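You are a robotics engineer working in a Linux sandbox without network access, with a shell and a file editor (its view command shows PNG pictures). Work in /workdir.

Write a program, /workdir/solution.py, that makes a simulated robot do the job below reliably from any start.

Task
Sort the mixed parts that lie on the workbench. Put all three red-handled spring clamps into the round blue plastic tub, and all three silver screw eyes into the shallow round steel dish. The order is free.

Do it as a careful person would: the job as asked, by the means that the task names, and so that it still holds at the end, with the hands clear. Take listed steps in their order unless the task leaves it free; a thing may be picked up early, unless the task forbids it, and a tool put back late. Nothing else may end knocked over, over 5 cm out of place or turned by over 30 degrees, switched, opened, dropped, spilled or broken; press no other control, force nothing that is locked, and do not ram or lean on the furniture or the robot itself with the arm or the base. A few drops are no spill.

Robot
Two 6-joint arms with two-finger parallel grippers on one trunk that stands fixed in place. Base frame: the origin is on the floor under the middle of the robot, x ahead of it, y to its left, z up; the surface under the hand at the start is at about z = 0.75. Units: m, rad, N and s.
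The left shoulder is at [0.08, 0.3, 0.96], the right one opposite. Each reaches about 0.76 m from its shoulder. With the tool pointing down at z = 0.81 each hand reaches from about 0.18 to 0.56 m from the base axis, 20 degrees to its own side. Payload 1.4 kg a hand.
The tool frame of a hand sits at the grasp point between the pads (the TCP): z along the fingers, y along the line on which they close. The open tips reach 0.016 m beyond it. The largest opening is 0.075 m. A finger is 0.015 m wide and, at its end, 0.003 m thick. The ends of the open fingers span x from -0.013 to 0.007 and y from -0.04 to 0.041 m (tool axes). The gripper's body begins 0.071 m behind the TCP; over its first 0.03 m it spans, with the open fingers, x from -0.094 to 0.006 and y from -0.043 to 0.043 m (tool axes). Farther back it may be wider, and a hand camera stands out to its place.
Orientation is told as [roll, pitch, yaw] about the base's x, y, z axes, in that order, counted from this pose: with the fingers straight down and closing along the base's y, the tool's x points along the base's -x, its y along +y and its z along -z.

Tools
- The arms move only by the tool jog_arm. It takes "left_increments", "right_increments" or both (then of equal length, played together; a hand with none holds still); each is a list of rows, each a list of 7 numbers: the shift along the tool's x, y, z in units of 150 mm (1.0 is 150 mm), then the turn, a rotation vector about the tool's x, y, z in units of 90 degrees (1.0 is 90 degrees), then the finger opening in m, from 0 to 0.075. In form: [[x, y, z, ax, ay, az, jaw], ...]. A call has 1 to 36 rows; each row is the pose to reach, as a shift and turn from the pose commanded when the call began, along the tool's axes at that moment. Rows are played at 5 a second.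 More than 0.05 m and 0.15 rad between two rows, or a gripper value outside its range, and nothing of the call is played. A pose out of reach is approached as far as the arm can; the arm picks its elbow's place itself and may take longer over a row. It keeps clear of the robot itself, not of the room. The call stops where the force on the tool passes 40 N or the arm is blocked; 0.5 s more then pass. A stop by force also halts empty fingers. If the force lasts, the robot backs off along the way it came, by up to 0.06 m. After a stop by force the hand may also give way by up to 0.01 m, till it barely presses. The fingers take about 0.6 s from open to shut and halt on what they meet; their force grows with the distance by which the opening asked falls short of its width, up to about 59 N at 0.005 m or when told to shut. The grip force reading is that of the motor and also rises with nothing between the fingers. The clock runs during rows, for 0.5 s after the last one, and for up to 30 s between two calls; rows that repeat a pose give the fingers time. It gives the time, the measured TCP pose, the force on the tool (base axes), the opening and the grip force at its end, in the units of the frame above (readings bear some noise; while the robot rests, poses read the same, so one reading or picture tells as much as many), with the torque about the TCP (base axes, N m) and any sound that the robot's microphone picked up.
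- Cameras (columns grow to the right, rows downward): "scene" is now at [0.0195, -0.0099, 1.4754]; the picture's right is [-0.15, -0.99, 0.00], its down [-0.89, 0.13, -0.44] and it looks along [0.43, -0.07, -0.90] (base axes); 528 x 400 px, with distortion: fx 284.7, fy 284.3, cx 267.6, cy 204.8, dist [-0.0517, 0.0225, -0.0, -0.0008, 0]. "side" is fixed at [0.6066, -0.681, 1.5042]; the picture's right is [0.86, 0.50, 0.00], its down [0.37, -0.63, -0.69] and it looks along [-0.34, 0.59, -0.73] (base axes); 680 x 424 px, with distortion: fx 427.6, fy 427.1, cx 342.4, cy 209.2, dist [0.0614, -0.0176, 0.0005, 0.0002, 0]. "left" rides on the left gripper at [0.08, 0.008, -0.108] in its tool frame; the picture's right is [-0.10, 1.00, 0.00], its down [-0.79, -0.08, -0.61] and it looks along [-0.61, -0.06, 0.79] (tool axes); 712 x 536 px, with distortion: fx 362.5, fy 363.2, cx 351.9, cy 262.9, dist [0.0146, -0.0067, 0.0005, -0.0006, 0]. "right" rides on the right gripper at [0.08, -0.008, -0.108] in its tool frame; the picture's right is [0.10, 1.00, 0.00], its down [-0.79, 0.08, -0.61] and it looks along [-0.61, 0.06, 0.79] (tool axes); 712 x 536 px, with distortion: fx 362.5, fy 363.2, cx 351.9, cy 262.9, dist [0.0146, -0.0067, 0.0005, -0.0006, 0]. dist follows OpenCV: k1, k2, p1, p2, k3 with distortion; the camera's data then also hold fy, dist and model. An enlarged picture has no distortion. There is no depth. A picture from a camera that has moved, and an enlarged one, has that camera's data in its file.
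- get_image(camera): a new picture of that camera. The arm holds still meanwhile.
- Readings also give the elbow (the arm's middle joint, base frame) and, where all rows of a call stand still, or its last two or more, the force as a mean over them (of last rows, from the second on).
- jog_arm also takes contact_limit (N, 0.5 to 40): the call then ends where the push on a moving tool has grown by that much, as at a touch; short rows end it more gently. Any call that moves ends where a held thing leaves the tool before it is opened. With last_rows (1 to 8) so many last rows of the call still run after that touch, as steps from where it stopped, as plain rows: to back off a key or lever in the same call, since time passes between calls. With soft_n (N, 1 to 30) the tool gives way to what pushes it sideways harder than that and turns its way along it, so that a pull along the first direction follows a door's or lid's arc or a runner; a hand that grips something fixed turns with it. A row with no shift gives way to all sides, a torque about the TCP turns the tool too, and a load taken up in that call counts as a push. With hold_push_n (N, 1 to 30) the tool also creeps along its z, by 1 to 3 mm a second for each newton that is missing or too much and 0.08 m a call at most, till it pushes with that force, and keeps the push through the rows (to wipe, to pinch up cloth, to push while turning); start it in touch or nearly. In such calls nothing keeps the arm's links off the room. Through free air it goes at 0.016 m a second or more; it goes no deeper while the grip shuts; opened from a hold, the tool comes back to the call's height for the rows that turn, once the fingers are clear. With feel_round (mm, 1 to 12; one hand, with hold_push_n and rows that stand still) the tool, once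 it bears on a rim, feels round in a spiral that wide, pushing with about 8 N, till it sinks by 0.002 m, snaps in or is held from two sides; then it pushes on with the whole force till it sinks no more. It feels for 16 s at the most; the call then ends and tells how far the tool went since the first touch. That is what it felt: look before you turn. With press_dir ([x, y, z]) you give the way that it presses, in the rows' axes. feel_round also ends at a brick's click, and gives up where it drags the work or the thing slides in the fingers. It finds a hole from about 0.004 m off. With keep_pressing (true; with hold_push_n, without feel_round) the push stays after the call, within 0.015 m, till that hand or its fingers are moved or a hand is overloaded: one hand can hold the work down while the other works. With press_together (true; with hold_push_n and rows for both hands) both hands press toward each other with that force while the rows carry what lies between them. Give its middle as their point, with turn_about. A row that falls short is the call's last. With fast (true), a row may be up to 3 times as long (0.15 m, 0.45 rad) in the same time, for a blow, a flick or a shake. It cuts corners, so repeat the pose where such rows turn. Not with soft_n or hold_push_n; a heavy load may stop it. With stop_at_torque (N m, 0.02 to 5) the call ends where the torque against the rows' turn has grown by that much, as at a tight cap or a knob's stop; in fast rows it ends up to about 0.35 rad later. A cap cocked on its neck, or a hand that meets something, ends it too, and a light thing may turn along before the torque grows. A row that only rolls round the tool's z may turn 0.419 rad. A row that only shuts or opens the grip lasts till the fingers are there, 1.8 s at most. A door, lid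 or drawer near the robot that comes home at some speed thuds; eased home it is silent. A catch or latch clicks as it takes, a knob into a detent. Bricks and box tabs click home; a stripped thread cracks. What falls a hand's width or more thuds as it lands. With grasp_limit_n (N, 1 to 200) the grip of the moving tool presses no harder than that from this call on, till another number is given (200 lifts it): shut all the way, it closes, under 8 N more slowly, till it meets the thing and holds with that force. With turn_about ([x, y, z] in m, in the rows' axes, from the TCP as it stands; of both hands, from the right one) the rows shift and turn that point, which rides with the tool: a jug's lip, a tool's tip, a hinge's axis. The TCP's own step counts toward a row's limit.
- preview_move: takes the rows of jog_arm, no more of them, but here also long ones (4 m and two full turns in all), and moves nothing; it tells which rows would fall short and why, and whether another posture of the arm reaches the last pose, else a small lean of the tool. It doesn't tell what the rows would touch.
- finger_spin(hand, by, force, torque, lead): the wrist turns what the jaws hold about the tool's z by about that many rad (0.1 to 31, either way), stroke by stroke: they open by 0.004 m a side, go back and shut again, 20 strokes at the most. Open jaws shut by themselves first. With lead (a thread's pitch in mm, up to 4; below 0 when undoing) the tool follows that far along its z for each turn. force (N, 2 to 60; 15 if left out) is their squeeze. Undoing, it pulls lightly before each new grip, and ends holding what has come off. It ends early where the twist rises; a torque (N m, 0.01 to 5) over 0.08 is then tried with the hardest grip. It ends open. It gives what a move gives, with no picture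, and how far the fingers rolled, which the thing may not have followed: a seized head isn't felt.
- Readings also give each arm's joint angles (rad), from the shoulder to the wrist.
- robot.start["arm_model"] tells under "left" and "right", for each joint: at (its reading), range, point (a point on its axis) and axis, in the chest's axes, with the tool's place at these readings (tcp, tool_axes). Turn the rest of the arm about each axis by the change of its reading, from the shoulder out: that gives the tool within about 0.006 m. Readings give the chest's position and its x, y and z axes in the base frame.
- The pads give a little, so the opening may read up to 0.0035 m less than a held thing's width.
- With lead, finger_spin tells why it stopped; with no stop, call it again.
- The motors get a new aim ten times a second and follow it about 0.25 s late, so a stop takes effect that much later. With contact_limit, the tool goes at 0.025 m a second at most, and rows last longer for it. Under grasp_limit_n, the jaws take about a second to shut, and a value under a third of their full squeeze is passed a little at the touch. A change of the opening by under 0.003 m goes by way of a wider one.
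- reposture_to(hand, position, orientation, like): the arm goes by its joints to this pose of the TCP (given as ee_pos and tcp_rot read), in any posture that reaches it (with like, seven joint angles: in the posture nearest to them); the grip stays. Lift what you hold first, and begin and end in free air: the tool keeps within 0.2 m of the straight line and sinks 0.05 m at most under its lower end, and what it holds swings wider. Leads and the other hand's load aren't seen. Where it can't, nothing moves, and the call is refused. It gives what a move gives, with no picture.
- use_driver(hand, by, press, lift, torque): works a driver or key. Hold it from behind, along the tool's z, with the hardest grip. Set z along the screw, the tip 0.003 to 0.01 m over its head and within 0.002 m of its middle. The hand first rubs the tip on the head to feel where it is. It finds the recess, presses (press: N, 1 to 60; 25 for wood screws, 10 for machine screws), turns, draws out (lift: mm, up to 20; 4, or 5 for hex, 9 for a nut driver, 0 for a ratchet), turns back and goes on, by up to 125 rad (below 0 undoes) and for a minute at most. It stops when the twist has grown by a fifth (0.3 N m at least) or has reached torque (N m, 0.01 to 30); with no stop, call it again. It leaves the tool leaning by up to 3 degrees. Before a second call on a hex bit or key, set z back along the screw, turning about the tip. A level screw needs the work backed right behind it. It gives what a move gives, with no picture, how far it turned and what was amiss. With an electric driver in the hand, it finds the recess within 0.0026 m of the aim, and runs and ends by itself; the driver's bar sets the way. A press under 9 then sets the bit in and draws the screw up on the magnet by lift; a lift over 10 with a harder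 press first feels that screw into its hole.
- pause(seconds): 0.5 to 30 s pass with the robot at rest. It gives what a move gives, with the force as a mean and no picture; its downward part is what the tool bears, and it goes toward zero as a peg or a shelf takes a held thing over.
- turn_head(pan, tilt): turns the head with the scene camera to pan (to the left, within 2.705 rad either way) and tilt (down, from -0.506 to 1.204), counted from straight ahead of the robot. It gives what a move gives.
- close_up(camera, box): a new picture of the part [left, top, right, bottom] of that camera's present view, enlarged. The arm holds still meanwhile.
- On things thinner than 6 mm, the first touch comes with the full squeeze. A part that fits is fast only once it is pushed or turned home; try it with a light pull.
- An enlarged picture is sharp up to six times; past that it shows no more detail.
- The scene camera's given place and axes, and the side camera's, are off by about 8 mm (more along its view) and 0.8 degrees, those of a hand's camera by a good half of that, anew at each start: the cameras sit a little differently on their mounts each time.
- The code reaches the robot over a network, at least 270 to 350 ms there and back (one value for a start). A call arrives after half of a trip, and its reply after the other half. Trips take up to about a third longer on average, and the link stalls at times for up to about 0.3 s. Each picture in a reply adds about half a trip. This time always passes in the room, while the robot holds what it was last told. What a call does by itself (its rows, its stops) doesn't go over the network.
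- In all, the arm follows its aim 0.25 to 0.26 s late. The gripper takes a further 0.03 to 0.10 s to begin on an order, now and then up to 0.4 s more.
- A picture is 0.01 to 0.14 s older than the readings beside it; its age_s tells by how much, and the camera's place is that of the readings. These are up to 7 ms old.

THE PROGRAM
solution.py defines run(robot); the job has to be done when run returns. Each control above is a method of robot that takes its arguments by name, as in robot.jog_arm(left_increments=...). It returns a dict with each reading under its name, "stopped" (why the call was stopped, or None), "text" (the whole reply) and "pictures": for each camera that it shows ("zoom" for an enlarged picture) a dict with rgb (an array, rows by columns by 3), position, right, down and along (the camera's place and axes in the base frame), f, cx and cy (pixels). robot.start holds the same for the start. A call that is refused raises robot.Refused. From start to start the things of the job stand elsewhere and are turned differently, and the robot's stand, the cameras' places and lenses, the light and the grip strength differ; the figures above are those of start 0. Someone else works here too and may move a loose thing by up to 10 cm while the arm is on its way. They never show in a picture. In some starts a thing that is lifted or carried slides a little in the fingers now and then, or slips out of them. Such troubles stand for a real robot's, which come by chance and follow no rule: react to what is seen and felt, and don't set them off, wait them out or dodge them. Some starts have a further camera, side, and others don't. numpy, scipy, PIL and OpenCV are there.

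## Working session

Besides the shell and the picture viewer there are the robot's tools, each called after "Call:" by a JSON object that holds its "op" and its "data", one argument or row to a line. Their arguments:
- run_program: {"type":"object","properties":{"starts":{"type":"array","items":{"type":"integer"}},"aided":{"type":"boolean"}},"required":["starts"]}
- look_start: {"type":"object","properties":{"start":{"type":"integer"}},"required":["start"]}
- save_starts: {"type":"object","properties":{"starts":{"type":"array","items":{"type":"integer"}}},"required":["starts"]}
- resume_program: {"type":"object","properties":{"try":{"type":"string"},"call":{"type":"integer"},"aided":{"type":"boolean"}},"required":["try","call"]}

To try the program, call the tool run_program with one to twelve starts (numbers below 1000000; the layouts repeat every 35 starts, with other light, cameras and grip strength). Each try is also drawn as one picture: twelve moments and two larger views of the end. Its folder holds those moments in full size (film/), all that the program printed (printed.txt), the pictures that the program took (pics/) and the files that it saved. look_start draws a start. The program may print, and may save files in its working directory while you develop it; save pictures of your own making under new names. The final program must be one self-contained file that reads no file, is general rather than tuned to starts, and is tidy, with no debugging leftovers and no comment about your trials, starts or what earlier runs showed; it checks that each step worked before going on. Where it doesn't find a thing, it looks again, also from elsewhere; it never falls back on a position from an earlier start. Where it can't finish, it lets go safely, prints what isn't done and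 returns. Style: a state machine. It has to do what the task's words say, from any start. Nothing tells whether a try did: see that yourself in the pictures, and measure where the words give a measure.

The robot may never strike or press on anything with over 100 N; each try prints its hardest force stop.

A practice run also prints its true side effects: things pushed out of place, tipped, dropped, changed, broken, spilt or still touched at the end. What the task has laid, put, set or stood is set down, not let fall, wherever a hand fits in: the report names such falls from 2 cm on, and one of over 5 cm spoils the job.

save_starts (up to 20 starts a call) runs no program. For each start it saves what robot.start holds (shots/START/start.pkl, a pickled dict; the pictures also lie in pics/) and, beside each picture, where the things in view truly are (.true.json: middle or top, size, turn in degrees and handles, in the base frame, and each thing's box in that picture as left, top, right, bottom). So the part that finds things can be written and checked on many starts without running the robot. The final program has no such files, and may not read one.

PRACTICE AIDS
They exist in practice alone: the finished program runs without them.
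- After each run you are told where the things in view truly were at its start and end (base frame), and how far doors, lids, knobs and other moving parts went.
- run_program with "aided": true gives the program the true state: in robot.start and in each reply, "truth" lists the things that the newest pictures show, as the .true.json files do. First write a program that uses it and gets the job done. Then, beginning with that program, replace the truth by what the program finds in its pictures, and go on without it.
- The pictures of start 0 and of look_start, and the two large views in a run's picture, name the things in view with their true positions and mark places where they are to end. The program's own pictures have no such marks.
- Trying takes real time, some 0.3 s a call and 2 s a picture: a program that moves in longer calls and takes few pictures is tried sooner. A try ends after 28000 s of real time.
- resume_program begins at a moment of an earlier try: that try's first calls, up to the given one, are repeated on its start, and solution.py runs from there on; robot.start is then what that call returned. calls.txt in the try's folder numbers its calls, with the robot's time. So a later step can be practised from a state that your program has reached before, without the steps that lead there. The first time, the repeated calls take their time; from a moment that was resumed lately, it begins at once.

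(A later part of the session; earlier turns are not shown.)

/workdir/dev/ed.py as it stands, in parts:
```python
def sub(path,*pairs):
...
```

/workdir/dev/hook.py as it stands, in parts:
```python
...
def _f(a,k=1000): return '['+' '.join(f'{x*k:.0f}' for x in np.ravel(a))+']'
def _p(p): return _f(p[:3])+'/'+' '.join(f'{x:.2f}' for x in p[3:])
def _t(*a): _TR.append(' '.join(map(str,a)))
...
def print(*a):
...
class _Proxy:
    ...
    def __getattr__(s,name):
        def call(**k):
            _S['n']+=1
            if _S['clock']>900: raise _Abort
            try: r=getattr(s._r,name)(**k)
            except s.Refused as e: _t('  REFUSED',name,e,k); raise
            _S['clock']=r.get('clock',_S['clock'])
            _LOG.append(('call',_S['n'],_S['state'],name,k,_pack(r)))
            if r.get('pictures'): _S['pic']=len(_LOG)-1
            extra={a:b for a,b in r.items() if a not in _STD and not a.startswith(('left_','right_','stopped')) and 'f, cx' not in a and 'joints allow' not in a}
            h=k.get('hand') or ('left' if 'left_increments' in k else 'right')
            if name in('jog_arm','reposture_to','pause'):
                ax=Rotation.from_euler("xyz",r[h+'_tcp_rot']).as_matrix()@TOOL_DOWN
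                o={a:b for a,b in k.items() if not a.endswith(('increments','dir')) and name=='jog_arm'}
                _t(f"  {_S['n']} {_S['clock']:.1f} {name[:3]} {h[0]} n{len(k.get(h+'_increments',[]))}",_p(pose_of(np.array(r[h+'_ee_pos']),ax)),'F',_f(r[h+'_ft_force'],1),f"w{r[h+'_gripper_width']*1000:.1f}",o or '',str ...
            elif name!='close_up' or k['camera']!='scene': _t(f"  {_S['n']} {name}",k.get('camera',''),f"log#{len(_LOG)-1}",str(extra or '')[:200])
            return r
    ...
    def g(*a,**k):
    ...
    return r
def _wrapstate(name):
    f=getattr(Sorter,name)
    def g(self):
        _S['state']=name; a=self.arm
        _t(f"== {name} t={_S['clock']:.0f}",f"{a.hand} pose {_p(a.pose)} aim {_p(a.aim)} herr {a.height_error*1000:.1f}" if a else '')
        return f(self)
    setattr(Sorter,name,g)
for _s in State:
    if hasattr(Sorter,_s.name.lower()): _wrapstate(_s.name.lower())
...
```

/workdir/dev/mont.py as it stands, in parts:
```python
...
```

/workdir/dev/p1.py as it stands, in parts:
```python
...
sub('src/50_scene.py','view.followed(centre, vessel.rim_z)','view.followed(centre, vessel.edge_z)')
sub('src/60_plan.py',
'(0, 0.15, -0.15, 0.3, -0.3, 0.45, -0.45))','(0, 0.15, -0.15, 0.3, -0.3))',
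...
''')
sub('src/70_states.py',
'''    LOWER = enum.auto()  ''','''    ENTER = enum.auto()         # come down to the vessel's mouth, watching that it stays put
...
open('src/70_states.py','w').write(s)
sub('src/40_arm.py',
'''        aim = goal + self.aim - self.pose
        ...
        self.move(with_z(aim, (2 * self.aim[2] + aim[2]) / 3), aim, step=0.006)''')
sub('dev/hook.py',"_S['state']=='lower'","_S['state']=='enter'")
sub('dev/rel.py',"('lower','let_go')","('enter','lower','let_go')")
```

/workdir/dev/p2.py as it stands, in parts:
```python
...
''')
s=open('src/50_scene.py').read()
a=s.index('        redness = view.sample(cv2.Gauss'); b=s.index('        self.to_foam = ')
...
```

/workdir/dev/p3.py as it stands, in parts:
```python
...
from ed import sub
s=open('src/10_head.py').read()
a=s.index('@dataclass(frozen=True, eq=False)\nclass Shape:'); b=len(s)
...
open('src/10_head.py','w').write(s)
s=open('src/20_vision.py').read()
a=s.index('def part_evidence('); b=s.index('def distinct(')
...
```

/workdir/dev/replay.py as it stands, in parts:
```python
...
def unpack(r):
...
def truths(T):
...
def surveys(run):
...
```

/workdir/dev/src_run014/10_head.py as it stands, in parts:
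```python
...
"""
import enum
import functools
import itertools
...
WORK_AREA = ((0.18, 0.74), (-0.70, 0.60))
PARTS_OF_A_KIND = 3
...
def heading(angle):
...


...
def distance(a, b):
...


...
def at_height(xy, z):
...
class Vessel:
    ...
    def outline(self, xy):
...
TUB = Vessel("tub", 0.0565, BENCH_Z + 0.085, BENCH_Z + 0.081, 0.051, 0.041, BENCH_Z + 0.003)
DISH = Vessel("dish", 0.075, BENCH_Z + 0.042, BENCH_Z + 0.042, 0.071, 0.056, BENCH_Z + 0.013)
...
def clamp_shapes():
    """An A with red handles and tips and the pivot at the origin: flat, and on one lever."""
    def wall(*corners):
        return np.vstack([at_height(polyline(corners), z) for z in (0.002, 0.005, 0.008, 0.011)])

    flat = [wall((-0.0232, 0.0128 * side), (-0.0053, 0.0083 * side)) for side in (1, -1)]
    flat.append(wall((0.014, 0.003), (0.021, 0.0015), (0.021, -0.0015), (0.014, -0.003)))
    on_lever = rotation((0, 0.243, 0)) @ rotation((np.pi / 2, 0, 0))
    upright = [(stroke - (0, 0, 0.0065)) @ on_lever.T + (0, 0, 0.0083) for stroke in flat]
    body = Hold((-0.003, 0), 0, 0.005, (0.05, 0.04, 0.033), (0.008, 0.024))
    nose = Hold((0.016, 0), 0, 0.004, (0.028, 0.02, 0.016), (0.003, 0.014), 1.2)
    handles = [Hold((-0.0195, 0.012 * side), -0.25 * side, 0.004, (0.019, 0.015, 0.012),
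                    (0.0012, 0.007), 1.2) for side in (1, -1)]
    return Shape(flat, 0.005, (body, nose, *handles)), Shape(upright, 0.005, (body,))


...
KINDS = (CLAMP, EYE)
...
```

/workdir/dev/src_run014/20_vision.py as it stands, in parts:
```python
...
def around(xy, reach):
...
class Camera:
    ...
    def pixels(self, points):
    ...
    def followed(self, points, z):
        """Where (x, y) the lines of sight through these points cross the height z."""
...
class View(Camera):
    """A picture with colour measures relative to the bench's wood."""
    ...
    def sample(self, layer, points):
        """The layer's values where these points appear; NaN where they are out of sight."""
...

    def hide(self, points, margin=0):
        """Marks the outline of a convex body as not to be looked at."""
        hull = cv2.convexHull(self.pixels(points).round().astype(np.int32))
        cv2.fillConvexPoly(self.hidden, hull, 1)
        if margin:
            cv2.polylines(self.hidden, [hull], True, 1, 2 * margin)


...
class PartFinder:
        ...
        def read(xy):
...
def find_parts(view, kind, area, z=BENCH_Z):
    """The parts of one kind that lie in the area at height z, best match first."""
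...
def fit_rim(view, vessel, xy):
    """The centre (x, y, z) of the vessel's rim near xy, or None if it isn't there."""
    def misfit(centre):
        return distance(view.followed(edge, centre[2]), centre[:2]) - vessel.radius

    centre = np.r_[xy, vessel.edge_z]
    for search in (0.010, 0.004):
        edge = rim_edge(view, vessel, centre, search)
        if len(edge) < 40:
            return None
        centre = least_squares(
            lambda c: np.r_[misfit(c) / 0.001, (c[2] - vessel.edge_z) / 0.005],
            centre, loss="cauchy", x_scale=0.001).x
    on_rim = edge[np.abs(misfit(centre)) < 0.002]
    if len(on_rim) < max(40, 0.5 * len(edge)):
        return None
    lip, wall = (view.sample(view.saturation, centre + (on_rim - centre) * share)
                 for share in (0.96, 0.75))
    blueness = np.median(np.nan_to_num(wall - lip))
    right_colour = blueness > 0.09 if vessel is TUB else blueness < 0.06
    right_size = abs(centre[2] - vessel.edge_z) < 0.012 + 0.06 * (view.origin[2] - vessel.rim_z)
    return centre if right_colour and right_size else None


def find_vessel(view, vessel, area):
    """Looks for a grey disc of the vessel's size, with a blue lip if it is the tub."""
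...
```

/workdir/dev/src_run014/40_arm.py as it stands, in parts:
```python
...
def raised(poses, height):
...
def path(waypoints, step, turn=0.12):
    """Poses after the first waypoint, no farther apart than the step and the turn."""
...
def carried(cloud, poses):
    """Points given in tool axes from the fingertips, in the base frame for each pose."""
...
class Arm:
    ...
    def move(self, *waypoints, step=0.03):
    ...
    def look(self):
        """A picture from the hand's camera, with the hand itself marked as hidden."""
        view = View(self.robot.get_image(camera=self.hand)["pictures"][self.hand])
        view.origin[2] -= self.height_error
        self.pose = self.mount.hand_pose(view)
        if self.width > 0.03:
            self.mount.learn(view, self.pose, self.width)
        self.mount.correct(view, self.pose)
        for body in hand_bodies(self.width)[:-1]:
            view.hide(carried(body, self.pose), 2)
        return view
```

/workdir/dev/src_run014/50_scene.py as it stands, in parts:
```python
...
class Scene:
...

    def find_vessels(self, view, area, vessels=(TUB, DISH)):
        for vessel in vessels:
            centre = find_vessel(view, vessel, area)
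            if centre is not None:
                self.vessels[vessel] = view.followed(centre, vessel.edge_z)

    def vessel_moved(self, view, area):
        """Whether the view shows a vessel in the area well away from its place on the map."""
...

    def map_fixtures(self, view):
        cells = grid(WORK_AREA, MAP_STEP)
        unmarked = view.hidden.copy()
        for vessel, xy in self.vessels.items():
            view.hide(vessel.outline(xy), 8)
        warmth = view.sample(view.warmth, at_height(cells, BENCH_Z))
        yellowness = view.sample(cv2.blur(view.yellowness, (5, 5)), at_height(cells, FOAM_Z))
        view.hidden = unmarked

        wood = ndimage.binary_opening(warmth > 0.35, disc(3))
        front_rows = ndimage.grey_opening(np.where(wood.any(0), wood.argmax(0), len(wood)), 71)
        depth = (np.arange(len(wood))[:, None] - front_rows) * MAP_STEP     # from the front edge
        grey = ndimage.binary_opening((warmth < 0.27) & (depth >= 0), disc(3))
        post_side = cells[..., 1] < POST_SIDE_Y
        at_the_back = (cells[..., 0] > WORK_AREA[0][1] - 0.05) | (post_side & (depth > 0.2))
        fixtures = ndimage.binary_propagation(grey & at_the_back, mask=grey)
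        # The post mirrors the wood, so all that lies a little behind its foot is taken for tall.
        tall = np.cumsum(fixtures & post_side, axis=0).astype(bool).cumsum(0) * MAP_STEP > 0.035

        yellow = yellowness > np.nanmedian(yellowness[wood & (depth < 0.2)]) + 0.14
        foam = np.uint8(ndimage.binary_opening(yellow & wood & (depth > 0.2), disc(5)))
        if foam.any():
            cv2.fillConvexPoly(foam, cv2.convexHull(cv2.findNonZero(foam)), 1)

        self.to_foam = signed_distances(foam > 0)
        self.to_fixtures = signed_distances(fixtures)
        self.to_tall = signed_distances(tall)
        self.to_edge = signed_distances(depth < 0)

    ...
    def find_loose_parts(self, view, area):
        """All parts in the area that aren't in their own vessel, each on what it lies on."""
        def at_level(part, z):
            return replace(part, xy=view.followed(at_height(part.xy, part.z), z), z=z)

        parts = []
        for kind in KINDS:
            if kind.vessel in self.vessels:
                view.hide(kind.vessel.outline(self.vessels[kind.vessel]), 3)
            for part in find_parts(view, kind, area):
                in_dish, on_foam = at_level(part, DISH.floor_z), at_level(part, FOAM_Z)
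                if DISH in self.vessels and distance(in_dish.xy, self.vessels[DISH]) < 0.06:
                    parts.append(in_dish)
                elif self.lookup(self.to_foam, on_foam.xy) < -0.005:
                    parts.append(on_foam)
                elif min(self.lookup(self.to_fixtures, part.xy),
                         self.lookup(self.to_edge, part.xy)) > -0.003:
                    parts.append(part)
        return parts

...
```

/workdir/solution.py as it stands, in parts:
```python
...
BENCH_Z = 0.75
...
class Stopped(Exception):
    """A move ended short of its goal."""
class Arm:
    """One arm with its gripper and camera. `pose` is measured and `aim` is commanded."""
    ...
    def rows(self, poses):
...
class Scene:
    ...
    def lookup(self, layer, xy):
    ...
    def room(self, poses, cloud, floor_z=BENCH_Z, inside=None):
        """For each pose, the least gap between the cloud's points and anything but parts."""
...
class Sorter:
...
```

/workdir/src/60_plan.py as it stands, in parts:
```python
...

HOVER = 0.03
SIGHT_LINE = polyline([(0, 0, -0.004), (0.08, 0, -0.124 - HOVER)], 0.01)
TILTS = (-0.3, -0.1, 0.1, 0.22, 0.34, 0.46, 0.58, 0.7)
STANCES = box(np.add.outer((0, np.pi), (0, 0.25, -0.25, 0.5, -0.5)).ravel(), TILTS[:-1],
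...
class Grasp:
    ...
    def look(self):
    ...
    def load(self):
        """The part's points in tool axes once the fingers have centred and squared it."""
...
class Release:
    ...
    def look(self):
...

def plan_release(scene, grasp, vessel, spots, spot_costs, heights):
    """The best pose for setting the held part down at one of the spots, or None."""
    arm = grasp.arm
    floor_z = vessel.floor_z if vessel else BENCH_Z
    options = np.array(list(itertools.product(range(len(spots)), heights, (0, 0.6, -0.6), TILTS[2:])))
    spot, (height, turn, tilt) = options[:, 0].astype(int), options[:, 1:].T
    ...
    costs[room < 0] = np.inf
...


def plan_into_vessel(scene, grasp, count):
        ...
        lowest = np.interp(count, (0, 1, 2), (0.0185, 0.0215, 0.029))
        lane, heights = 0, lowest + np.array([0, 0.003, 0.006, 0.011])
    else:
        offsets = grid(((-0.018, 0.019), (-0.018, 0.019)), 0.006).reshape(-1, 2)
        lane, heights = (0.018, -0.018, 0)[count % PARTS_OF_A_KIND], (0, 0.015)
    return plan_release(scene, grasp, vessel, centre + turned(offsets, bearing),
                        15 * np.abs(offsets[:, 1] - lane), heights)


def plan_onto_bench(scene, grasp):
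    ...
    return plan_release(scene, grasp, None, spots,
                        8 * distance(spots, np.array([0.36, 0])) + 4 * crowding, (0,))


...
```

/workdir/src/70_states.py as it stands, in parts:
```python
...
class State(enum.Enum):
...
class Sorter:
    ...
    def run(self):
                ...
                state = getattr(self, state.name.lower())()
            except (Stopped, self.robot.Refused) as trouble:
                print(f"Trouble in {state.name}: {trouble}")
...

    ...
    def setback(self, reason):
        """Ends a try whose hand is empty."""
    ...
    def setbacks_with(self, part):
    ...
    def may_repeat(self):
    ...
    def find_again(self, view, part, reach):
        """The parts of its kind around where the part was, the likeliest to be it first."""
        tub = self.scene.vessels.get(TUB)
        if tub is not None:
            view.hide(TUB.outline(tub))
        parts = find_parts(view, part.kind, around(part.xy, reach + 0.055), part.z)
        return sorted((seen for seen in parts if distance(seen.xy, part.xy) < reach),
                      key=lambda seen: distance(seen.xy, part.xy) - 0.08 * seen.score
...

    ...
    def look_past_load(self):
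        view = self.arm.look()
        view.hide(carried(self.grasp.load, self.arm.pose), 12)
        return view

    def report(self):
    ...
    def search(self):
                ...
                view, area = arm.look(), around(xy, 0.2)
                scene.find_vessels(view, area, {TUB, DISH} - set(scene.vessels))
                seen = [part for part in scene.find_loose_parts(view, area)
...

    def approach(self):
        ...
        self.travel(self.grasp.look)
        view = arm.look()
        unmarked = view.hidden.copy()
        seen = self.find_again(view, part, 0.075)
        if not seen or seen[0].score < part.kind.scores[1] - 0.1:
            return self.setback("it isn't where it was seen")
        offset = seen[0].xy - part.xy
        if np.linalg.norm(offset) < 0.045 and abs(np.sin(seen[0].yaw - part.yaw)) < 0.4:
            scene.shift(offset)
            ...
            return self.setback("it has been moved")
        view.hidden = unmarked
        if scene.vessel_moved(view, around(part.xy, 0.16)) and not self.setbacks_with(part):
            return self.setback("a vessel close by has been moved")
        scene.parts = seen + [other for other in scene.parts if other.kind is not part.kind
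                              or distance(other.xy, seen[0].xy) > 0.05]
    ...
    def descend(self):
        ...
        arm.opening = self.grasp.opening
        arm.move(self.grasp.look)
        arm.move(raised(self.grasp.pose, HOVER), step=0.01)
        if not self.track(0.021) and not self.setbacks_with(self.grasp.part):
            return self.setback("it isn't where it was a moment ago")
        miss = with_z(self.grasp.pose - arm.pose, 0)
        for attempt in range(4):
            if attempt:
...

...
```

View /workdir/dev/m1.png

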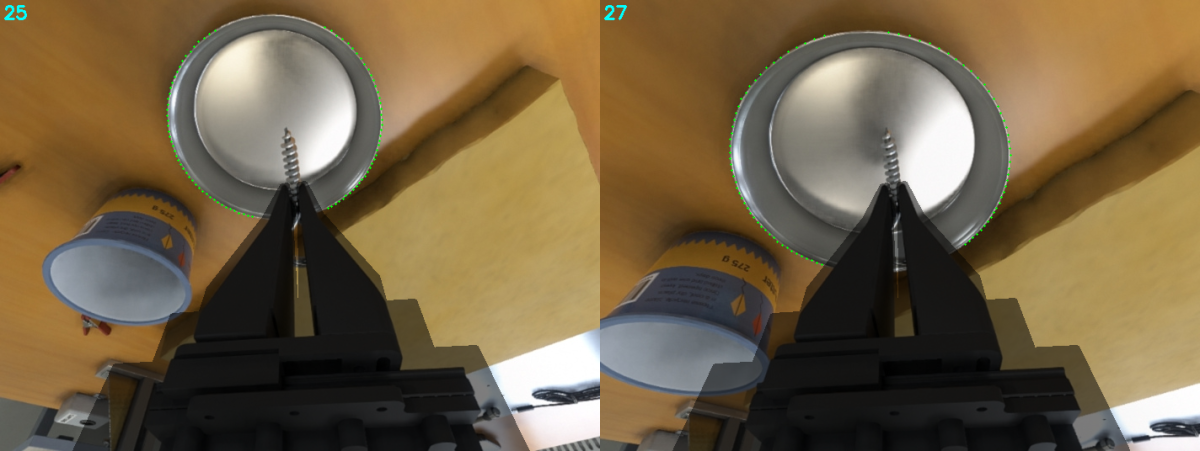

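```bash
cd /workdir; cat > dev/t11.py <<'EOF'
exec(open('dev/replay.py').read())
def blue(view,vessel,centre):
    ring=centre+at_height(vessel.radius*heading(np.linspace(0,2*np.pi,120)),0)
    lip,wall=(view.sample(view.saturation,centre+(ring-centre)*s) for s in(.96,.75))
    return np.nanmedian(wall-lip),np.nanmedian(lip)
for run in sys.argv[1:]:
    L=pickle.load(open(run+'/log.pkl','rb')); C={}
    for e in L:
        if e[0]=='find_vessel' and e[4][2] is not None: C.setdefault(e[1],[]).append((e[2],e[3],e[4]))
    out={}
    for i,es in C.items():
        e=L[i]
        if e[3]!='get_image': continue
        v=View(unpack(e[5])['pictures'][e[4]['camera']])
        for o,ax,(name,r,c) in es:
            v.origin,v.axes=o,ax; V=TUB if name=='tub' else DISH; out.setdefault(name,[]).append(blue(v,V,c))
    del L
    for n,pic,T in surveys(run):
        v=View(pic)
        for V in(TUB,DISH):
            c=find_vessel(v,V,WORK_AREA)
            if c is not None: out.setdefault('top'+V.name,[]).append(blue(v,V,c))
        break
    print(run[5:],' | '.join(f"{k} {np.min(x,0)[0]:.2f}..{np.max(x,0)[0]:.2f} lip {np.min(x,0)[1]:.2f}..{np.max(x,0)[1]:.2f}" for k,x in sorted(out.items())))
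EOF
python dev/t11.py runs/014_start* runs/013_start*
```

```text
014_start11 dish -0.01..0.05 lip 0.06..0.17 | topdish -0.03..-0.03 lip 0.08..0.08 | toptub 0.14..0.14 lip -0.23..-0.23 | tub 0.18..0.23 lip -0.24..-0.22
014_start12 dish -0.02..0.02 lip 0.04..0.12 | topdish -0.02..-0.02 lip 0.06..0.06 | toptub 0.16..0.16 lip -0.23..-0.23 | tub 0.16..0.20 lip -0.22..-0.20
014_start15 dish -0.09..0.03 lip 0.06..0.17 | topdish -0.05..-0.05 lip 0.20..0.20 | toptub 0.12..0.12 lip -0.06..-0.06 | tub 0.04..0.22 lip -0.22..-0.03
014_start16 dish -0.00..0.02 lip 0.03..0.09 | topdish -0.03..-0.03 lip 0.07..0.07 | toptub 0.17..0.17 lip -0.26..-0.26 | tub 0.24..0.25 lip -0.36..-0.34
014_start17 dish -0.01..0.03 lip 0.10..0.12 | topdish -0.04..-0.04 lip 0.19..0.19 | toptub 0.16..0.16 lip -0.10..-0.10 | tub 0.18..0.21 lip -0.15..-0.14
014_start18 dish -0.04..0.03 lip 0.01..0.07 | topdish -0.01..-0.01 lip 0.01..0.01 | toptub 0.19..0.19 lip -0.32..-0.32 | tub 0.09..0.30 lip -0.45..-0.26
014_start19 dish -0.02..0.02 lip 0.14..0.18 | topdish -0.02..-0.02 lip 0.07..0.07 | toptub 0.13..0.13 lip -0.21..-0.21 | tub 0.03..0.21 lip -0.20..-0.01
014_start7 dish -0.03..0.04 lip 0.01..0.07 | topdish 0.01..0.01 lip -0.01..-0.01 | toptub 0.15..0.15 lip -0.32..-0.32 | tub 0.21..0.24 lip -0.43..-0.41
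014_start8 dish -0.03..0.04 lip -0.02..0.18 | topdish -0.01..-0.01 lip 0.03..0.03 | toptub 0.12..0.12 lip -0.24..-0.24 | tub 0.19..0.21 lip -0.20..-0.18
014_start9 dish -0.03..0.01 lip 0.05..0.12 | topdish -0.03..-0.03 lip 0.08..0.08 | toptub 0.16..0.16 lip -0.23..-0.23 | tub 0.19..0.25 lip -0.30..-0.25
013_start14 dish -0.04..0.02 lip 0.08..0.18 | topdish -0.05..-0.05 lip 0.12..0.12 | toptub 0.11..0.11 lip -0.12..-0.12 | tub 0.10..0.21 lip -0.27..-0.07
013_start2 dish -0.01..0.03 lip 0.03..0.12 | topdish -0.03..-0.03 lip 0.09..0.09 | toptub 0.14..0.14 lip -0.19..-0.19 | tub 0.17..0.25 lip -0.26..-0.22
013_start3 dish -0.01..0.03 lip -0.00..0.09 | topdish -0.03..-0.03 lip 0.07..0.07 | toptub 0.15..0.15 lip -0.24..-0.24 | tub 0.12..0.23 lip -0.36..-0.27
013_start4 dish -0.01..0.03 lip 0.05..0.12 | topdish -0.03..-0.03 lip 0.12..0.12 | toptub 0.17..0.17 lip -0.20..-0.20 | tub 0.19..0.26 lip -0.33..-0.30
```

```bash
cd /workdir; cat > dev/dist.py <<'EOF'
"""things that moved without being held (by truth), and slides in the fingers"""
exec(open('dev/replay.py').read())
for run in sys.argv[1:]:
    L=pickle.load(open(run+'/log.pkl','rb')); known=[]; held=None; out=[]; seen=set()
    for e in L[1:]:
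        if e[0]!='call': continue
        _,n,state,name,k,r=e
        if not r.get('pictures') or 'truth' not in r: continue
        T=truths(r['truth'])
        if n<8:
            known+=[t for t in T if not any(u[0] is t[0] and distance(u[1],t[1])<.003 for u in known)]; continue
        for t in T:
            if t[0] in KINDS and t[1][2]<.7575 and not any(u[0] is t[0] and distance(u[1],t[1])<.003 for u in known):
                u=min((u for u in known if u[0] is t[0]),key=lambda u:distance(u[1],t[1]))
                if state in('survey','approach','descend'): out.append(f"{n}:{state} {t[0].name[-3:]} moved {((t[1]-u[1])*1000).round()[:2]}")
                known.append(t)
            if t[0] in (TUB,DISH):
                u=[u for u in known if u[0] is t[0]][-1]
                if distance(u[1],t[1])>.008: out.append(f"{n}:{state} {t[0].name} moved {((t[1]-u[1])*1000).round()[:2]}")
                known.append(t)
        if state in('carry','enter'):
            p=r['pictures'][k['camera']]; A=np.column_stack([p[x] for x in('right','down','along')])
            h=[(t[1]-p['position'])@A for t in T if t[0] in KINDS and t[1][2]>.795]
            if h:
                if held is not None and distance(h[0],held)>.004: out.append(f"{n}:{state} slid {((h[0]-held)*1000).round()}")
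                held=h[0]
        else: held=None
    print(run[5:],'; '.join(out))
EOF
python dev/dist.py runs/014_start* runs/013_start* runs/012_start* runs/010_start*
```

```text
014_start11 
014_start12 
014_start15 
014_start16 
014_start17 
014_start18 
014_start19 
014_start7 
014_start8 
014_start9 
013_start14 
013_start2 
013_start3 
013_start4 
012_start0 34:let_go tub moved [11.  3.]; 132:let_go tub moved [7. 5.]; 220:let_go tub moved [17.  6.]
012_start1 
012_start14 175:descend amp moved [5. 6.]
012_start6 
010_start1 120:let_go tub moved [11.  9.]; 187:let_go tub moved [11. 13.]
010_start10 
010_start13 
010_start5 
```

```bash
cd /workdir; cat > /tmp/e6.py <<'EOF'
import sys; sys.path.insert(0,'dev')
from ed import sub
sub('src/10_head.py','(0.05, 0.04, 0.033), (0.008, 0.024)','(0.05, 0.04, 0.0315), (0.008, 0.024)')
sub('src/20_vision.py','blueness > 0.09 if vessel is TUB else blueness < 0.06','blueness > 0.07 if vessel is TUB else blueness < 0.11')
s=open('src/50_scene.py').read()
i=s.index('    def find_vessels('); j=s.index('    def map_fixtures(')
s=s[:i]+'''    def find_vessels(self, view, area):
        """Puts the vessels that the view shows in the area on the map; tells how far they moved."""
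        moves = [0.0]
        for vessel in (TUB, DISH):
            centre = find_vessel(view, vessel, area)
            if centre is not None:
                xy = view.followed(centre, vessel.edge_z)
                moves.append(distance(xy, self.vessels.get(vessel, xy)))
                self.vessels[vessel] = xy
        return max(moves)

'''+s[j:]
open('src/50_scene.py','w').write(s)
sub('src/60_plan.py',
'def plan_release(scene, grasp, vessel, spots, spot_costs, heights):','def plan_release(scene, grasp, vessel, spots, spot_costs, heights=(0,), tilts=TILTS[2:]):',
'heights, (0, 0.6, -0.6), TILTS[2:])))','heights, (0, 0.6, -0.6), tilts)))',
'''        lane, heights = 0, lowest + np.array([0, 0.003, 0.006, 0.011])
''','''        lane, heights, tilts = 0, lowest + np.array([0, 0.003, 0.006, 0.011]), TILTS[4:]
''',
'''        lane, heights = (0.018, -0.018, 0)[count % PARTS_OF_A_KIND], (0, 0.015)
''','''        lane, heights, tilts = (0.018, -0.018, 0)[count % PARTS_OF_A_KIND], (0, 0.015), TILTS[2:]
''','- lane), heights)','- lane), heights, tilts)','+ 4 * crowding, (0,))','+ 4 * crowding)')
sub('src/70_states.py',
'''        view = arm.look()
        unmarked = view.hidden.copy()
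        seen = self.find_again(view, part, 0.075)
''','''        view = arm.look()
        seen = self.find_again(view, part, 0.075)
''',
'np.linalg.norm(offset) < 0.045 and','np.linalg.norm(offset) < 0.035 and',
'''        view.hidden = unmarked
        if scene.vessel_moved(view, around(part.xy, 0.16)) and not self.setbacks_with(part):
            return self.setback("a vessel close by has been moved")
''','''        scene.find_vessels(view, around(part.xy, NEARBY))
''',
'''        arm.move(self.grasp.look)
        arm.move(raised(self.grasp.pose, HOVER), step=0.01)
''','''        arm.move(self.grasp.look)
        moved = self.scene.find_vessels(arm.look(), around(self.grasp.part.xy, NEARBY))
        if moved > 0.015 and self.may_repeat():
            return State.APPROACH
        arm.move(raised(self.grasp.pose, HOVER), step=0.01)
''',
'scene.find_vessels(view, area, {TUB, DISH} - set(scene.vessels))','scene.find_vessels(view, area)',
'''        tub = self.scene.vessels.get(TUB)
        if tub is not None:
            view.hide(TUB.outline(tub))
        parts = find_parts(view, part.kind, around(part.xy, reach + 0.055), part.z)
''','''        if TUB in self.scene.vessels:
            view = view.without(TUB.outline(self.scene.vessels[TUB]))
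        parts = find_parts(view, part.kind, around(part.xy, reach + 0.055), part.z)
''',
'''        view = self.arm.look()
        view.hide(carried(self.grasp.load, self.arm.pose), 12)
        return view
''','''        view = self.arm.look()
        return view.without(carried(self.grasp.load, self.arm.pose), 12)
''',
'except (Stopped, self.robot.Refused) as trouble:','except Exception as trouble:    # a stop, a refused call or anything unforeseen',
)
sub('src/60_plan.py','HOVER = 0.03\n','HOVER = 0.03\nNEARBY = 0.16\n')
sub('src/20_vision.py','''    def hide(self, points, margin=0):
        """Marks the outline of a convex body as not to be looked at."""
        hull = cv2.convexHull(self.pixels(points).round().astype(np.int32))
        cv2.fillConvexPoly(self.hidden, hull, 1)
        if margin:
            cv2.polylines(self.hidden, [hull], True, 1, 2 * margin)
''','''    def without(self, points, margin=0):
        """The same view with the outline of a convex body marked as out of sight."""
        view = copy.copy(self)
        hull = cv2.convexHull(self.pixels(points).round().astype(np.int32))
        view.hidden = cv2.fillConvexPoly(self.hidden.copy(), hull, 1)
        if margin:
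            cv2.polylines(view.hidden, [hull], True, 1, 2 * margin)
        return view
''')
sub('src/10_head.py','import enum\n','import copy\nimport enum\n')
sub('src/40_arm.py','view.hide(carried(body, self.pose), 2)','view = view.without(carried(body, self.pose), 2)')
sub('src/50_scene.py','''        unmarked = view.hidden.copy()
        for vessel, xy in self.vessels.items():
            view.hide(vessel.outline(xy), 8)
''','''        for vessel, xy in self.vessels.items():
            view = view.without(vessel.outline(xy), 8)
''','        view.hidden = unmarked\n','',
'view.hide(kind.vessel.outline(self.vessels[kind.vessel]), 3)','view = view.without(kind.vessel.outline(self.vessels[kind.vessel]), 3)')
sub('dev/hook.py',"def _wrapstate(name):\n    f=getattr(Sorter,name)\n    def g(self):","def _wrapstate(name):\n    f0=getattr(Sorter,name)\n    def f(self):\n        try: return f0(self)\n        except Exception as e:\n            if not isinstance(e,(Stopped,self.robot.Refused)): _t(_tb.format_exc()); _bi.print(_tb.format_exc()[-500:])\n            raise\n    def g(self):")
EOF
python /tmp/e6.py; grep -n "hide(" src/*.py; python dev/t9.py 6 17 | cut -c1-120; grep -n "def find_loose_parts" -A22 src/50_scene.py
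```

```text
dev/tops/17.pkl {'tub': [390.0, -113.0], 'dish': [447.0, 48.0]}
   amp [ 513. -365.] 0.85 r h0 [0.  0.1 0. ] o0.05 c0.1 rel 12 z772 t0.34 c2.6 0.4s
   amp [ 403. -271.] 0.85 r h0 [0.  0.1 0. ] o0.05 c0.3 rel 12 z772 t0.34 c2.6 1.4s
   amp [ 333. -219.] 0.76 r h0 [3.14 0.34 0.15] o0.04 c1.1 rel 12 z772 t0.34 c2.5 1.4s
   eye [361. 279.] 1.04 l h0 [3.14 0.1  0.  ] o0.036 c0.1 rel -17 z763 t0.1 c0.0 3.3s
   eye [368. 196.] 1.00 l h0 [3.14 0.1  0.  ] o0.036 c0.1 rel -17 z763 t0.1 c0.0 1.3s
   eye [289.  37.] 0.94 l h0 [0.   0.22 0.  ] o0.036 c0.1 rel 19 z763 t0.22 c0.0 1.2s
dev/tops/6.pkl {'tub': [379.0, -186.0], 'dish': [486.0, 27.0]}
   amp [ 333. -342.] 0.83 r h0 [3.14 0.1  0.  ] o0.05 c0.3 rel 12 z772 t0.34 c2.6 0.4s
   amp [ 388. -343.] 0.81 r h0 [0.  0.1 0. ] o0.05 c0.3 rel 12 z772 t0.34 c2.6 0.4s
   amp [ 540. -444.] 0.70 r h1 [3.39 0.58 0.  ] o0.028 c3.4 rel -4 z778 t0.34 c3.5 0.9s
   eye [427. 286.] 1.17 l h0 [0.   0.22 0.  ] o0.036 c0.1 rel 19 z763 t0.34 c0.1 1.0s
   eye [322.  20.] 1.17 r h0 [3.14 0.34 0.  ] o0.036 c0.1 rel -17 z763 t0.34 c0.0 1.2s
   eye [478. 169.] 1.14 l h0 [3.14 0.22 0.  ] o0.036 c0.3 rel -17 z763 t0.22 c0.0 2.8s
73:    def find_loose_parts(self, view, area):
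74-        """All parts in the area that aren't in their own vessel, each on what it lies on."""
75-        def at_level(part, z):
76-            return replace(part, xy=view.followed(at_height(part.xy, part.z), z), z=z)
77-
78-        parts = []
79-        for kind in KINDS:
80-            if kind.vessel in self.vessels:
81-                view = view.without(kind.vessel.outline(self.vessels[kind.vessel]), 3)
82-            for part in find_parts(view, kind, area):
83-                in_dish, on_foam = at_level(part, DISH.floor_z), at_level(part, FOAM_Z)
84-                if DISH in self.vessels and distance(in_dish.xy, self.vessels[DISH]) < 0.06:
85-                    parts.append(in_dish)
86-                elif self.lookup(self.to_foam, on_foam.xy) < -0.005:
87-                    parts.append(on_foam)
88-                elif min(self.lookup(self.to_fixtures, part.xy),
89-                         self.lookup(self.to_edge, part.xy)) > -0.003:
90-                    parts.append(part)
91-        return parts
92-
93-    def shift(self, offset):
94-        """Moves the whole map, to bring it in line with what a hand's camera sees."""
95-        self.corner = self.corner + offset
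```

```bash
cd /workdir; cat > dev/faults.py <<'EOF'

# ==== fault injection (development only) ====
_MAXTROUBLE=16
_F={'rng':None,'todo':None,'now':None}
_FAULTS=FAULTLIST
def _hook(name,before=None,after=None):
    f=getattr(Sorter,name)
    def g(self):
        if before: before(self)
        r=f(self)
        if after: after(self,r)
        return r
    setattr(Sorter,name,g)
def _shift(lo,hi): return _F['rng'].uniform(lo,hi)*heading(_F['rng'].uniform(0,6.28))
def _note(*a): _t('  >> FAULT',*a); _bi.print(f"{_S['clock']:.0f}s FAULT",*a)
def _after_survey(self,r):
    if _F['rng'] is None:
        _F['rng']=np.random.default_rng(int(self.robot.start['left_ee_pos'][0]*1e4)); _F['todo']=list(_F['rng'].permutation(_FAULTS))
    if _F['now'] is None and _F['todo']: _F['now']=_F['todo'].pop()
    s=self.scene
    if _F['now']=='part' and s.parts:
        p=min(s.parts,key=lambda p:p.xy[0])
        for _ in range(50):
            d=_shift(.02,.1)
            if s.lookup(s.to_edge,p.xy+d)>.03 and s.room(np.r_[p.xy+d,BENCH_Z,0,0,0][None],np.zeros((1,3)))[0]>.04: break
        s.parts=[replace(q,xy=q.xy+d) if q is p else q for q in s.parts]; _note('part',_f(d)); _F['now']=None
def _before_carry(self):
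    if _F['now']=='vessel':
        v=self.grasp.part.kind.vessel; d=_shift(.03,.1)
        if d[0]>.03: d[0]*=-1
        self.scene.vessels[v]=self.scene.vessels[v]+d; _note(v.name,_f(d)); _F['now']=None
def _before_descend(self):
    if _F['now']=='late':
        d=_shift(.012,.04); g=self.grasp; self.grasp=replace(g,part=replace(g.part,xy=g.part.xy+d)); _note('late',_f(d)); _F['now']=None
def _after_carry(self,r):
    if _F['now']=='aside' and r is State.ENTER:
        _note('aside'); _F['now']=None; _F['force']=State.SET_ASIDE
_hook('survey',after=_after_survey); _hook('carry',before=_before_carry,after=_after_carry); _hook('descend',before=_before_descend)
_enter=Sorter.enter
Sorter.enter=lambda self:_F.pop('force',None) or _enter(self)
_jog=Arm.jog
def _slipjog(self,poses,**o):
    now=_F['now']
    if now and now.startswith('slip') and self.holds and len(poses)>3 and _S['state']==now.split('_')[1] and (len(now.split('_'))<3 or now.split('_')[2] in _F['kind']):
        k=max(2,int(len(poses)*_F['rng'].uniform(.4,.9))); _F['now']=None
        self.opening=0; rows=self.rows(poses[:k]); key=next(iter(rows))
        for r in rows[key][-2:]: r[6]=.045
        self.robot.jog_arm(**rows); self.aim=poses[k-1]; _note(now,_p(self.aim)); _jog(self,[self.aim]*2); self.aim=self.pose
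        raise Stopped('the held thing left the tool')
    return _jog(self,poses,**o)
Arm.jog=_slipjog
def _kind(self): _F['kind']=self.grasp.part.kind.name
_hook('grip',before=_kind)
EOF
cat > dev/build.sh <<'EOF'
#!/bin/sh
# dev/build.sh [final | faults "['a','b']" | with FILE]
cd /workdir
case "$1" in
final) cat src/*.py > solution.py;;
faults) (cat src/*.py dev/hook.py; sed "s/FAULTLIST/$2/" dev/faults.py) > solution.py;;
with) cat src/*.py dev/hook.py "$2" > solution.py;;
*) cat src/*.py dev/hook.py > solution.py;;
esac
python -c "import solution"
EOF
sed -i "s/_S\['clock'\]>900/_S['clock']>1200/" dev/hook.py
dev/build.sh faults "['part','vessel','late','aside','slip_grip','slip_carry_clamp','slip_carry_eye']"
```

```text
(no output)
```

Call:
{"op": "run_program", "data": {
  "starts": [35,36,40,41],
  "aided": true
}}

```text
start 35: the program ran to its end; ended at 748 s after 400 calls; force stops 0; side effects: none; picture: runs/015_start35/film.png
truly, at the start (base frame, m): spring clamp middle [0.28, -0.255, 0.756], turned 153.0 degrees; nut tub middle [0.436, -0.138, 0.792], turned -163.0 degrees; spring clamp middle [0.441, -0.399, 0.756], turned 165.0 degrees; spring clamp middle [0.341, -0.312, 0.756], turned 102.0 degrees; screw eye middle [0.427, 0.283, 0.753], turned 48.0 degrees; steel parts dish middle [0.44, 0.113, 0.771], turned -71.0 degrees; screw eye middle [0.317, -0.042, 0.753], turned 82.0 degrees; screw eye middle [0.284, 0.212, 0.753], turned -74.0 degrees; clamp lever middle [0.286, -0.24, 0.756], turned to -0.0 degrees (shut 0.0, open 27.0); clamp lever middle [0.356, -0.307, 0.756], turned to -0.0 degrees (shut 0.0, open 27.0); clamp tray middle [0.562, 0.36, 0.766], turned -90.0 degrees; clamp lever middle [0.445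, -0.384, 0.756], turned to -0.0 degrees (shut 0.0, open 27.0); eye tray middle [0.562, 0.515, 0.766], turned -90.0 degrees
truly, at the end (base frame, m): spring clamp middle [0.399, -0.096, 0.752], turned -1.0 degrees; nut tub middle [0.439, -0.146, 0.792], turned -171.0 degrees; spring clamp middle [0.452, -0.147, 0.772], turned -159.0 degrees; spring clamp middle [0.45, -0.148, 0.76], turned -162.0 degrees; screw eye middle [0.453, 0.125, 0.767], turned -23.0 degrees; steel parts dish middle [0.44, 0.113, 0.771], turned -71.0 degrees; screw eye middle [0.449, 0.099, 0.776], turned 51.0 degrees; screw eye middle [0.465, 0.116, 0.773], turned -134.0 degrees; clamp lever middle [0.404, -0.096, 0.767], turned to -0.0 degrees (shut 0.0, open 27.0); clamp lever middle [0.446, -0.132, 0.772], turned to -0.0 degrees (shut 0.0, open 27.0); clamp lever middle [0.444, -0.133, 0.76], turned to -0.0 degrees (shut 0.0, open 27.0); foam pad middle [0.735, -0.042, 0.77]
truly, parts that move: clamp lever turns from 0 (shut) to 27 (open) degrees: -0 at the start, -0 to -0 on the way, -0 at the end; clamp lever turns from 0 (shut) to 27 (open) degrees: -0 at the start, -0 to -0 on the way, -0 at the end; clamp lever turns from 0 (shut) to 27 (open) degrees: -0 at the start, -0 to -0 on the way, -0 at the end; capture button slides from 0 (shut) to 2 (open) mm: -0 at the start, -0 to -0 on the way, -0 at the end; clamp lever turns from 0 (shut) to 27 (open) degrees: -0 at the start, -0 to -0 on the way, -0 at the end; clamp lever turns from 0 (shut) to 27 (open) degrees: 27 at the start, 27 to 27 on the way, 27 at the end; clamp lever turns from 0 (shut) to 27 (open) degrees: 27 at the start, 27 to 27 on the way, 27 at the end; clamp lever turns from 0 (shut) to 27 (open) degrees: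 27 at the start, 27 to 27 on the way, 27 at the end
21s spring clamp: it has been moved
59s FAULT aside
110s FAULT slip_grip [316 -29 840]/-1.73 0.10 -0.00
111s Trouble in GRIP: the held thing left the tool
113s screw eye: the try was broken off
159s screw eye: the fingers didn't get a good hold
178s spring clamp: it has been moved
213s FAULT dish [17 59]
256s spring clamp: it has been moved
293s FAULT slip_carry_eye [410 41 875]/0.78 0.39 0.00
294s Trouble in CARRY: the held thing left the tool
294s screw eye: the try was broken off
448s FAULT slip_carry_clamp [430 -125 875]/0.45 0.32 0.00
449s Trouble in CARRY: the held thing left the tool
451s spring clamp: the try was broken off
455s FAULT part [18 -21]
468s spring clamp: it has been moved
487s FAULT late [18 -15]
621s spring clamp: the fingers didn't get a good hold
658s spring clamp: the fingers didn't get a good hold
681s spring clamp: there is no room to take it
701s spring clamp: there is no room to take it
726s spring clamp: there is no room to take it
747s spring clamp: there is no room to take it
aborted by the harness
clock 747 real 1199 calls 400

start 36: the program ran to its end; ended at 606 s after 328 calls; force stops 0; side effects: none; picture: runs/015_start36/film.png
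truly, at the start (base frame, m): spring clamp middle [0.466, -0.099, 0.756], turned 94.0 degrees; nut tub middle [0.559, -0.155, 0.792], turned -107.0 degrees; spring clamp middle [0.571, -0.396, 0.756], turned 51.0 degrees; spring clamp middle [0.514, -0.312, 0.756], turned 153.0 degrees; screw eye middle [0.465, 0.304, 0.753], turned -85.0 degrees; steel parts dish middle [0.543, 0.086, 0.771], turned -10.0 degrees; screw eye middle [0.379, 0.026, 0.753], turned 9.0 degrees; screw eye middle [0.553, 0.225, 0.753], turned 7.0 degrees; clamp lever middle [0.481, -0.097, 0.756], turned to -0.0 degrees (shut 0.0, open 27.0); clamp lever middle [0.52, -0.297, 0.756], turned to -0.0 degrees (shut 0.0, open 27.0)
truly, at the end (base frame, m): spring clamp middle [0.546, -0.173, 0.773], turned 151.0 degrees; nut tub middle [0.561, -0.151, 0.792], turned -103.0 degrees; spring clamp middle [0.563, -0.135, 0.772], turned 26.0 degrees; spring clamp middle [0.573, -0.156, 0.76], turned -162.0 degrees; screw eye middle [0.545, 0.078, 0.774], turned -28.0 degrees; steel parts dish middle [0.543, 0.086, 0.771], turned -10.0 degrees; screw eye middle [0.561, 0.092, 0.767], turned -26.0 degrees; screw eye middle [0.543, 0.06, 0.767], turned -26.0 degrees
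truly, parts that move: clamp lever turns from 0 (shut) to 27 (open) degrees: -0 at the start, -0 to -0 on the way, -0 at the end; clamp lever turns from 0 (shut) to 27 (open) degrees: -0 at the start, -0 to -0 on the way, -0 at the end; clamp lever turns from 0 (shut) to 27 (open) degrees: -0 at the start, -0 to -0 on the way, -0 at the end; clamp lever turns from 0 (shut) to 27 (open) degrees: -0 at the start, -0 to -0 on the way, -0 at the end; capture button slides from 0 (shut) to 2 (open) mm: -0 at the start, -0 to -0 on the way, -0 at the end; clamp lever turns from 0 (shut) to 27 (open) degrees: 17 at the start, 17 to 17 on the way, 17 at the end; clamp lever turns from 0 (shut) to 27 (open) degrees: 19.8 at the start, 19.8 to 19.9 on the way, 19.9 at the end; clamp lever turns from 0 (shut) to 27 (open) degrees: 20 at the start, 20 to 20 on the way, 20 at the end
48s FAULT dish [-79 -28]
51s The dish isn't where it was seen
117s FAULT slip_carry_eye [525 178 875]/-0.82 0.41 0.00
119s Trouble in CARRY: the held thing left the tool
119s screw eye: the try was broken off
137s FAULT late [-16 36]
144s screw eye: it isn't where it was a moment ago
151s FAULT part [-14 -61]
254s FAULT aside
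311s FAULT slip_grip [402 4 805]/-0.68 0.33 0.00
313s Trouble in GRIP: the held thing left the tool
315s screw eye: the try was broken off
486s FAULT slip_carry_clamp [555 -132 875]/0.46 0.29 -0.02
488s Trouble in CARRY: the held thing left the tool
489s spring clamp: the try was broken off
606s Not done: 1 of the spring clamps didn't get into the tub
606s Done: the screw eyes are in the dish
clock 606 real 979 calls 328

start 40: the program ran to its end; ended at 644 s after 334 calls; force stops 0; side effects: tub was pushed out of place; eye was dropped, not set down; screw eye was let fall 8 cm into its place; picture: runs/015_start40/film.png
truly, at the start (base frame, m): spring clamp middle [0.314, -0.294, 0.756], turned 137.0 degrees; nut tub middle [0.418, -0.241, 0.792], turned -11.0 degrees; spring clamp middle [0.451, -0.467, 0.756], turned -66.0 degrees; spring clamp middle [0.376, -0.383, 0.756], turned -161.0 degrees; screw eye middle [0.449, 0.141, 0.753], turned 118.0 degrees; steel parts dish middle [0.445, -0.002, 0.771], turned -4.0 degrees; screw eye middle [0.29, -0.095, 0.753], turned 18.0 degrees; screw eye middle [0.334, 0.279, 0.753], turned 23.0 degrees; clamp lever middle [0.324, -0.282, 0.756], turned to -0.0 degrees (shut 0.0, open 27.0); clamp lever middle [0.37, -0.368, 0.756], turned to -0.0 degrees (shut 0.0, open 27.0); clamp tray middle [0.562, 0.31, 0.766], turned -90.0 degrees; clamp lever middle [0.437, -0.474, 0.756], turned to -0.0 degrees (shut 0.0, open 27.0); eye tray middle [0.562, 0.465, 0.766], turned -90.0 degrees
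truly, at the end (base frame, m): spring clamp middle [0.471, -0.221, 0.764], turned -158.0 degrees; nut tub middle [0.468, -0.192, 0.792], turned 8.0 degrees; spring clamp middle [0.463, -0.191, 0.76], turned 6.0 degrees; spring clamp middle [0.47, -0.175, 0.772], turned 3.0 degrees; screw eye middle [0.439, -0.015, 0.767], turned 141.0 degrees; steel parts dish middle [0.445, -0.002, 0.771], turned -4.0 degrees; screw eye middle [0.372, -0.046, 0.782], turned 14.0 degrees; screw eye middle [0.469, 0.007, 0.767], turned -34.0 degrees
truly, parts that move: clamp lever turns from 0 (shut) to 27 (open) degrees: -0 at the start, -0 to -0 on the way, -0 at the end; clamp lever turns from 0 (shut) to 27 (open) degrees: -0 at the start, -0 to -0 on the way, -0 at the end; clamp lever turns from 0 (shut) to 27 (open) degrees: -0 at the start, -0 to -0 on the way, -0 at the end; capture button slides from 0 (shut) to 2 (open) mm: -0 at the start, -0 to -0 on the way, -0 at the end; clamp lever turns from 0 (shut) to 27 (open) degrees: 27 at the start, 27 to 27 on the way, 27 at the end; clamp lever turns from 0 (shut) to 27 (open) degrees: 27 at the start, 27 to 27 on the way, 27 at the end; clamp lever turns from 0 (shut) to 27 (open) degrees: -0 at the start, -0 to -0 on the way, -0 at the end; clamp lever turns from 0 (shut) to 27 (open) degrees: 26.6 at the start, 26.6 to 26.6 on the way, 26.6 at the end
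9s FAULT part [25 -47]
23s screw eye: it has been moved
55s FAULT slip_grip [294 -93 822]/0.34 0.10 -0.00
56s Trouble in GRIP: the held thing left the tool
58s screw eye: the try was broken off
155s FAULT slip_carry_clamp [387 -307 875]/0.13 0.28 0.00
156s Trouble in CARRY: the held thing left the tool
156s spring clamp: the try was broken off
177s FAULT late [-4 -12]
271s FAULT slip_carry_eye [405 -18 875]/0.58 0.19 0.00
272s Trouble in CARRY: the held thing left the tool
272s screw eye: the try was broken off
314s FAULT tub [-16 52]
374s FAULT aside
488s spring clamp: the fingers didn't get a good hold
528s spring clamp: the fingers didn't get a good hold
644s Done: the spring clamps are in the tub
644s Not done: 1 of the screw eyes didn't get into the dish
clock 644 real 1056 calls 334

start 41: the program ran to its end; ended at 546 s after 302 calls; force stops 0; side effects: eye was dropped, not set down; screw eye was let fall 11 cm into its place; picture: runs/015_start41/film.png
truly, at the start (base frame, m): spring clamp middle [0.329, -0.343, 0.756], turned 85.0 degrees; nut tub middle [0.385, -0.185, 0.792], turned 155.0 degrees; spring clamp middle [0.543, -0.453, 0.756], turned 136.0 degrees; spring clamp middle [0.402, -0.34, 0.756], turned -92.0 degrees; screw eye middle [0.439, 0.297, 0.753], turned -12.0 degrees; steel parts dish middle [0.497, 0.031, 0.771], turned -85.0 degrees; screw eye middle [0.33, 0.025, 0.753], turned -104.0 degrees; screw eye middle [0.49, 0.177, 0.753], turned -122.0 degrees; clamp lever middle [0.345, -0.344, 0.756], turned to -0.0 degrees (shut 0.0, open 27.0); clamp lever middle [0.386, -0.34, 0.756], turned to -0.0 degrees (shut 0.0, open 27.0); clamp tray middle [0.612, 0.31, 0.766], turned -90.0 degrees; clamp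 lever middle [0.554, -0.441, 0.756], turned to -0.0 degrees (shut 0.0, open 27.0); eye tray middle [0.612, 0.465, 0.766], turned -90.0 degrees
truly, at the end (base frame, m): spring clamp middle [0.402, -0.187, 0.784], turned -152.0 degrees; nut tub middle [0.389, -0.181, 0.792], turned 156.0 degrees; spring clamp middle [0.395, -0.187, 0.772], turned 22.0 degrees; spring clamp middle [0.389, -0.173, 0.76], turned 17.0 degrees; screw eye middle [0.512, 0.043, 0.767], turned -31.0 degrees; steel parts dish middle [0.497, 0.031, 0.771], turned -85.0 degrees; screw eye middle [0.483, 0.017, 0.767], turned -166.0 degrees; screw eye middle [0.488, 0.015, 0.774], turned 146.0 degrees
truly, parts that move: clamp lever turns from 0 (shut) to 27 (open) degrees: -0 at the start, -0 to -0 on the way, -0 at the end; clamp lever turns from 0 (shut) to 27 (open) degrees: -0 at the start, -0 to -0 on the way, -0 at the end; clamp lever turns from 0 (shut) to 27 (open) degrees: -0 at the start, -0 to -0 on the way, -0 at the end; capture button slides from 0 (shut) to 2 (open) mm: -0 at the start, -0 to -0 on the way, -0 at the end; clamp lever turns from 0 (shut) to 27 (open) degrees: 27 at the start, 27 to 27 on the way, 27 at the end; clamp lever turns from 0 (shut) to 27 (open) degrees: 27 at the start, 27 to 27 on the way, 27 at the end; clamp lever turns from 0 (shut) to 27 (open) degrees: 27 at the start, 27 to 27 on the way, 27 at the end; clamp lever turns from 0 (shut) to 27 (open) degrees: 27 at the start, 27 to 27 on the way, 27 at the end
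50s FAULT slip_carry_eye [430 42 875]/0.89 0.42 0.00
51s Trouble in CARRY: the held thing left the tool
51s screw eye: the try was broken off
91s FAULT aside
149s FAULT slip_grip [362 -7 822]/0.76 0.21 0.00
151s Trouble in GRIP: the held thing left the tool
153s spring clamp: the try was broken off
187s FAULT tub [-28 81]
192s The tub isn't where it was seen
230s FAULT late [-9 9]
284s FAULT part [19 81]
390s FAULT slip_carry_clamp [428 -234 875]/0.05 0.40 0.00
392s Trouble in CARRY: the held thing left the tool
393s spring clamp: the try was broken off
546s Done: the spring clamps are in the tub
546s Not done: 1 of the screw eyes didn't get into the dish
clock 546 real 893 calls 302
```

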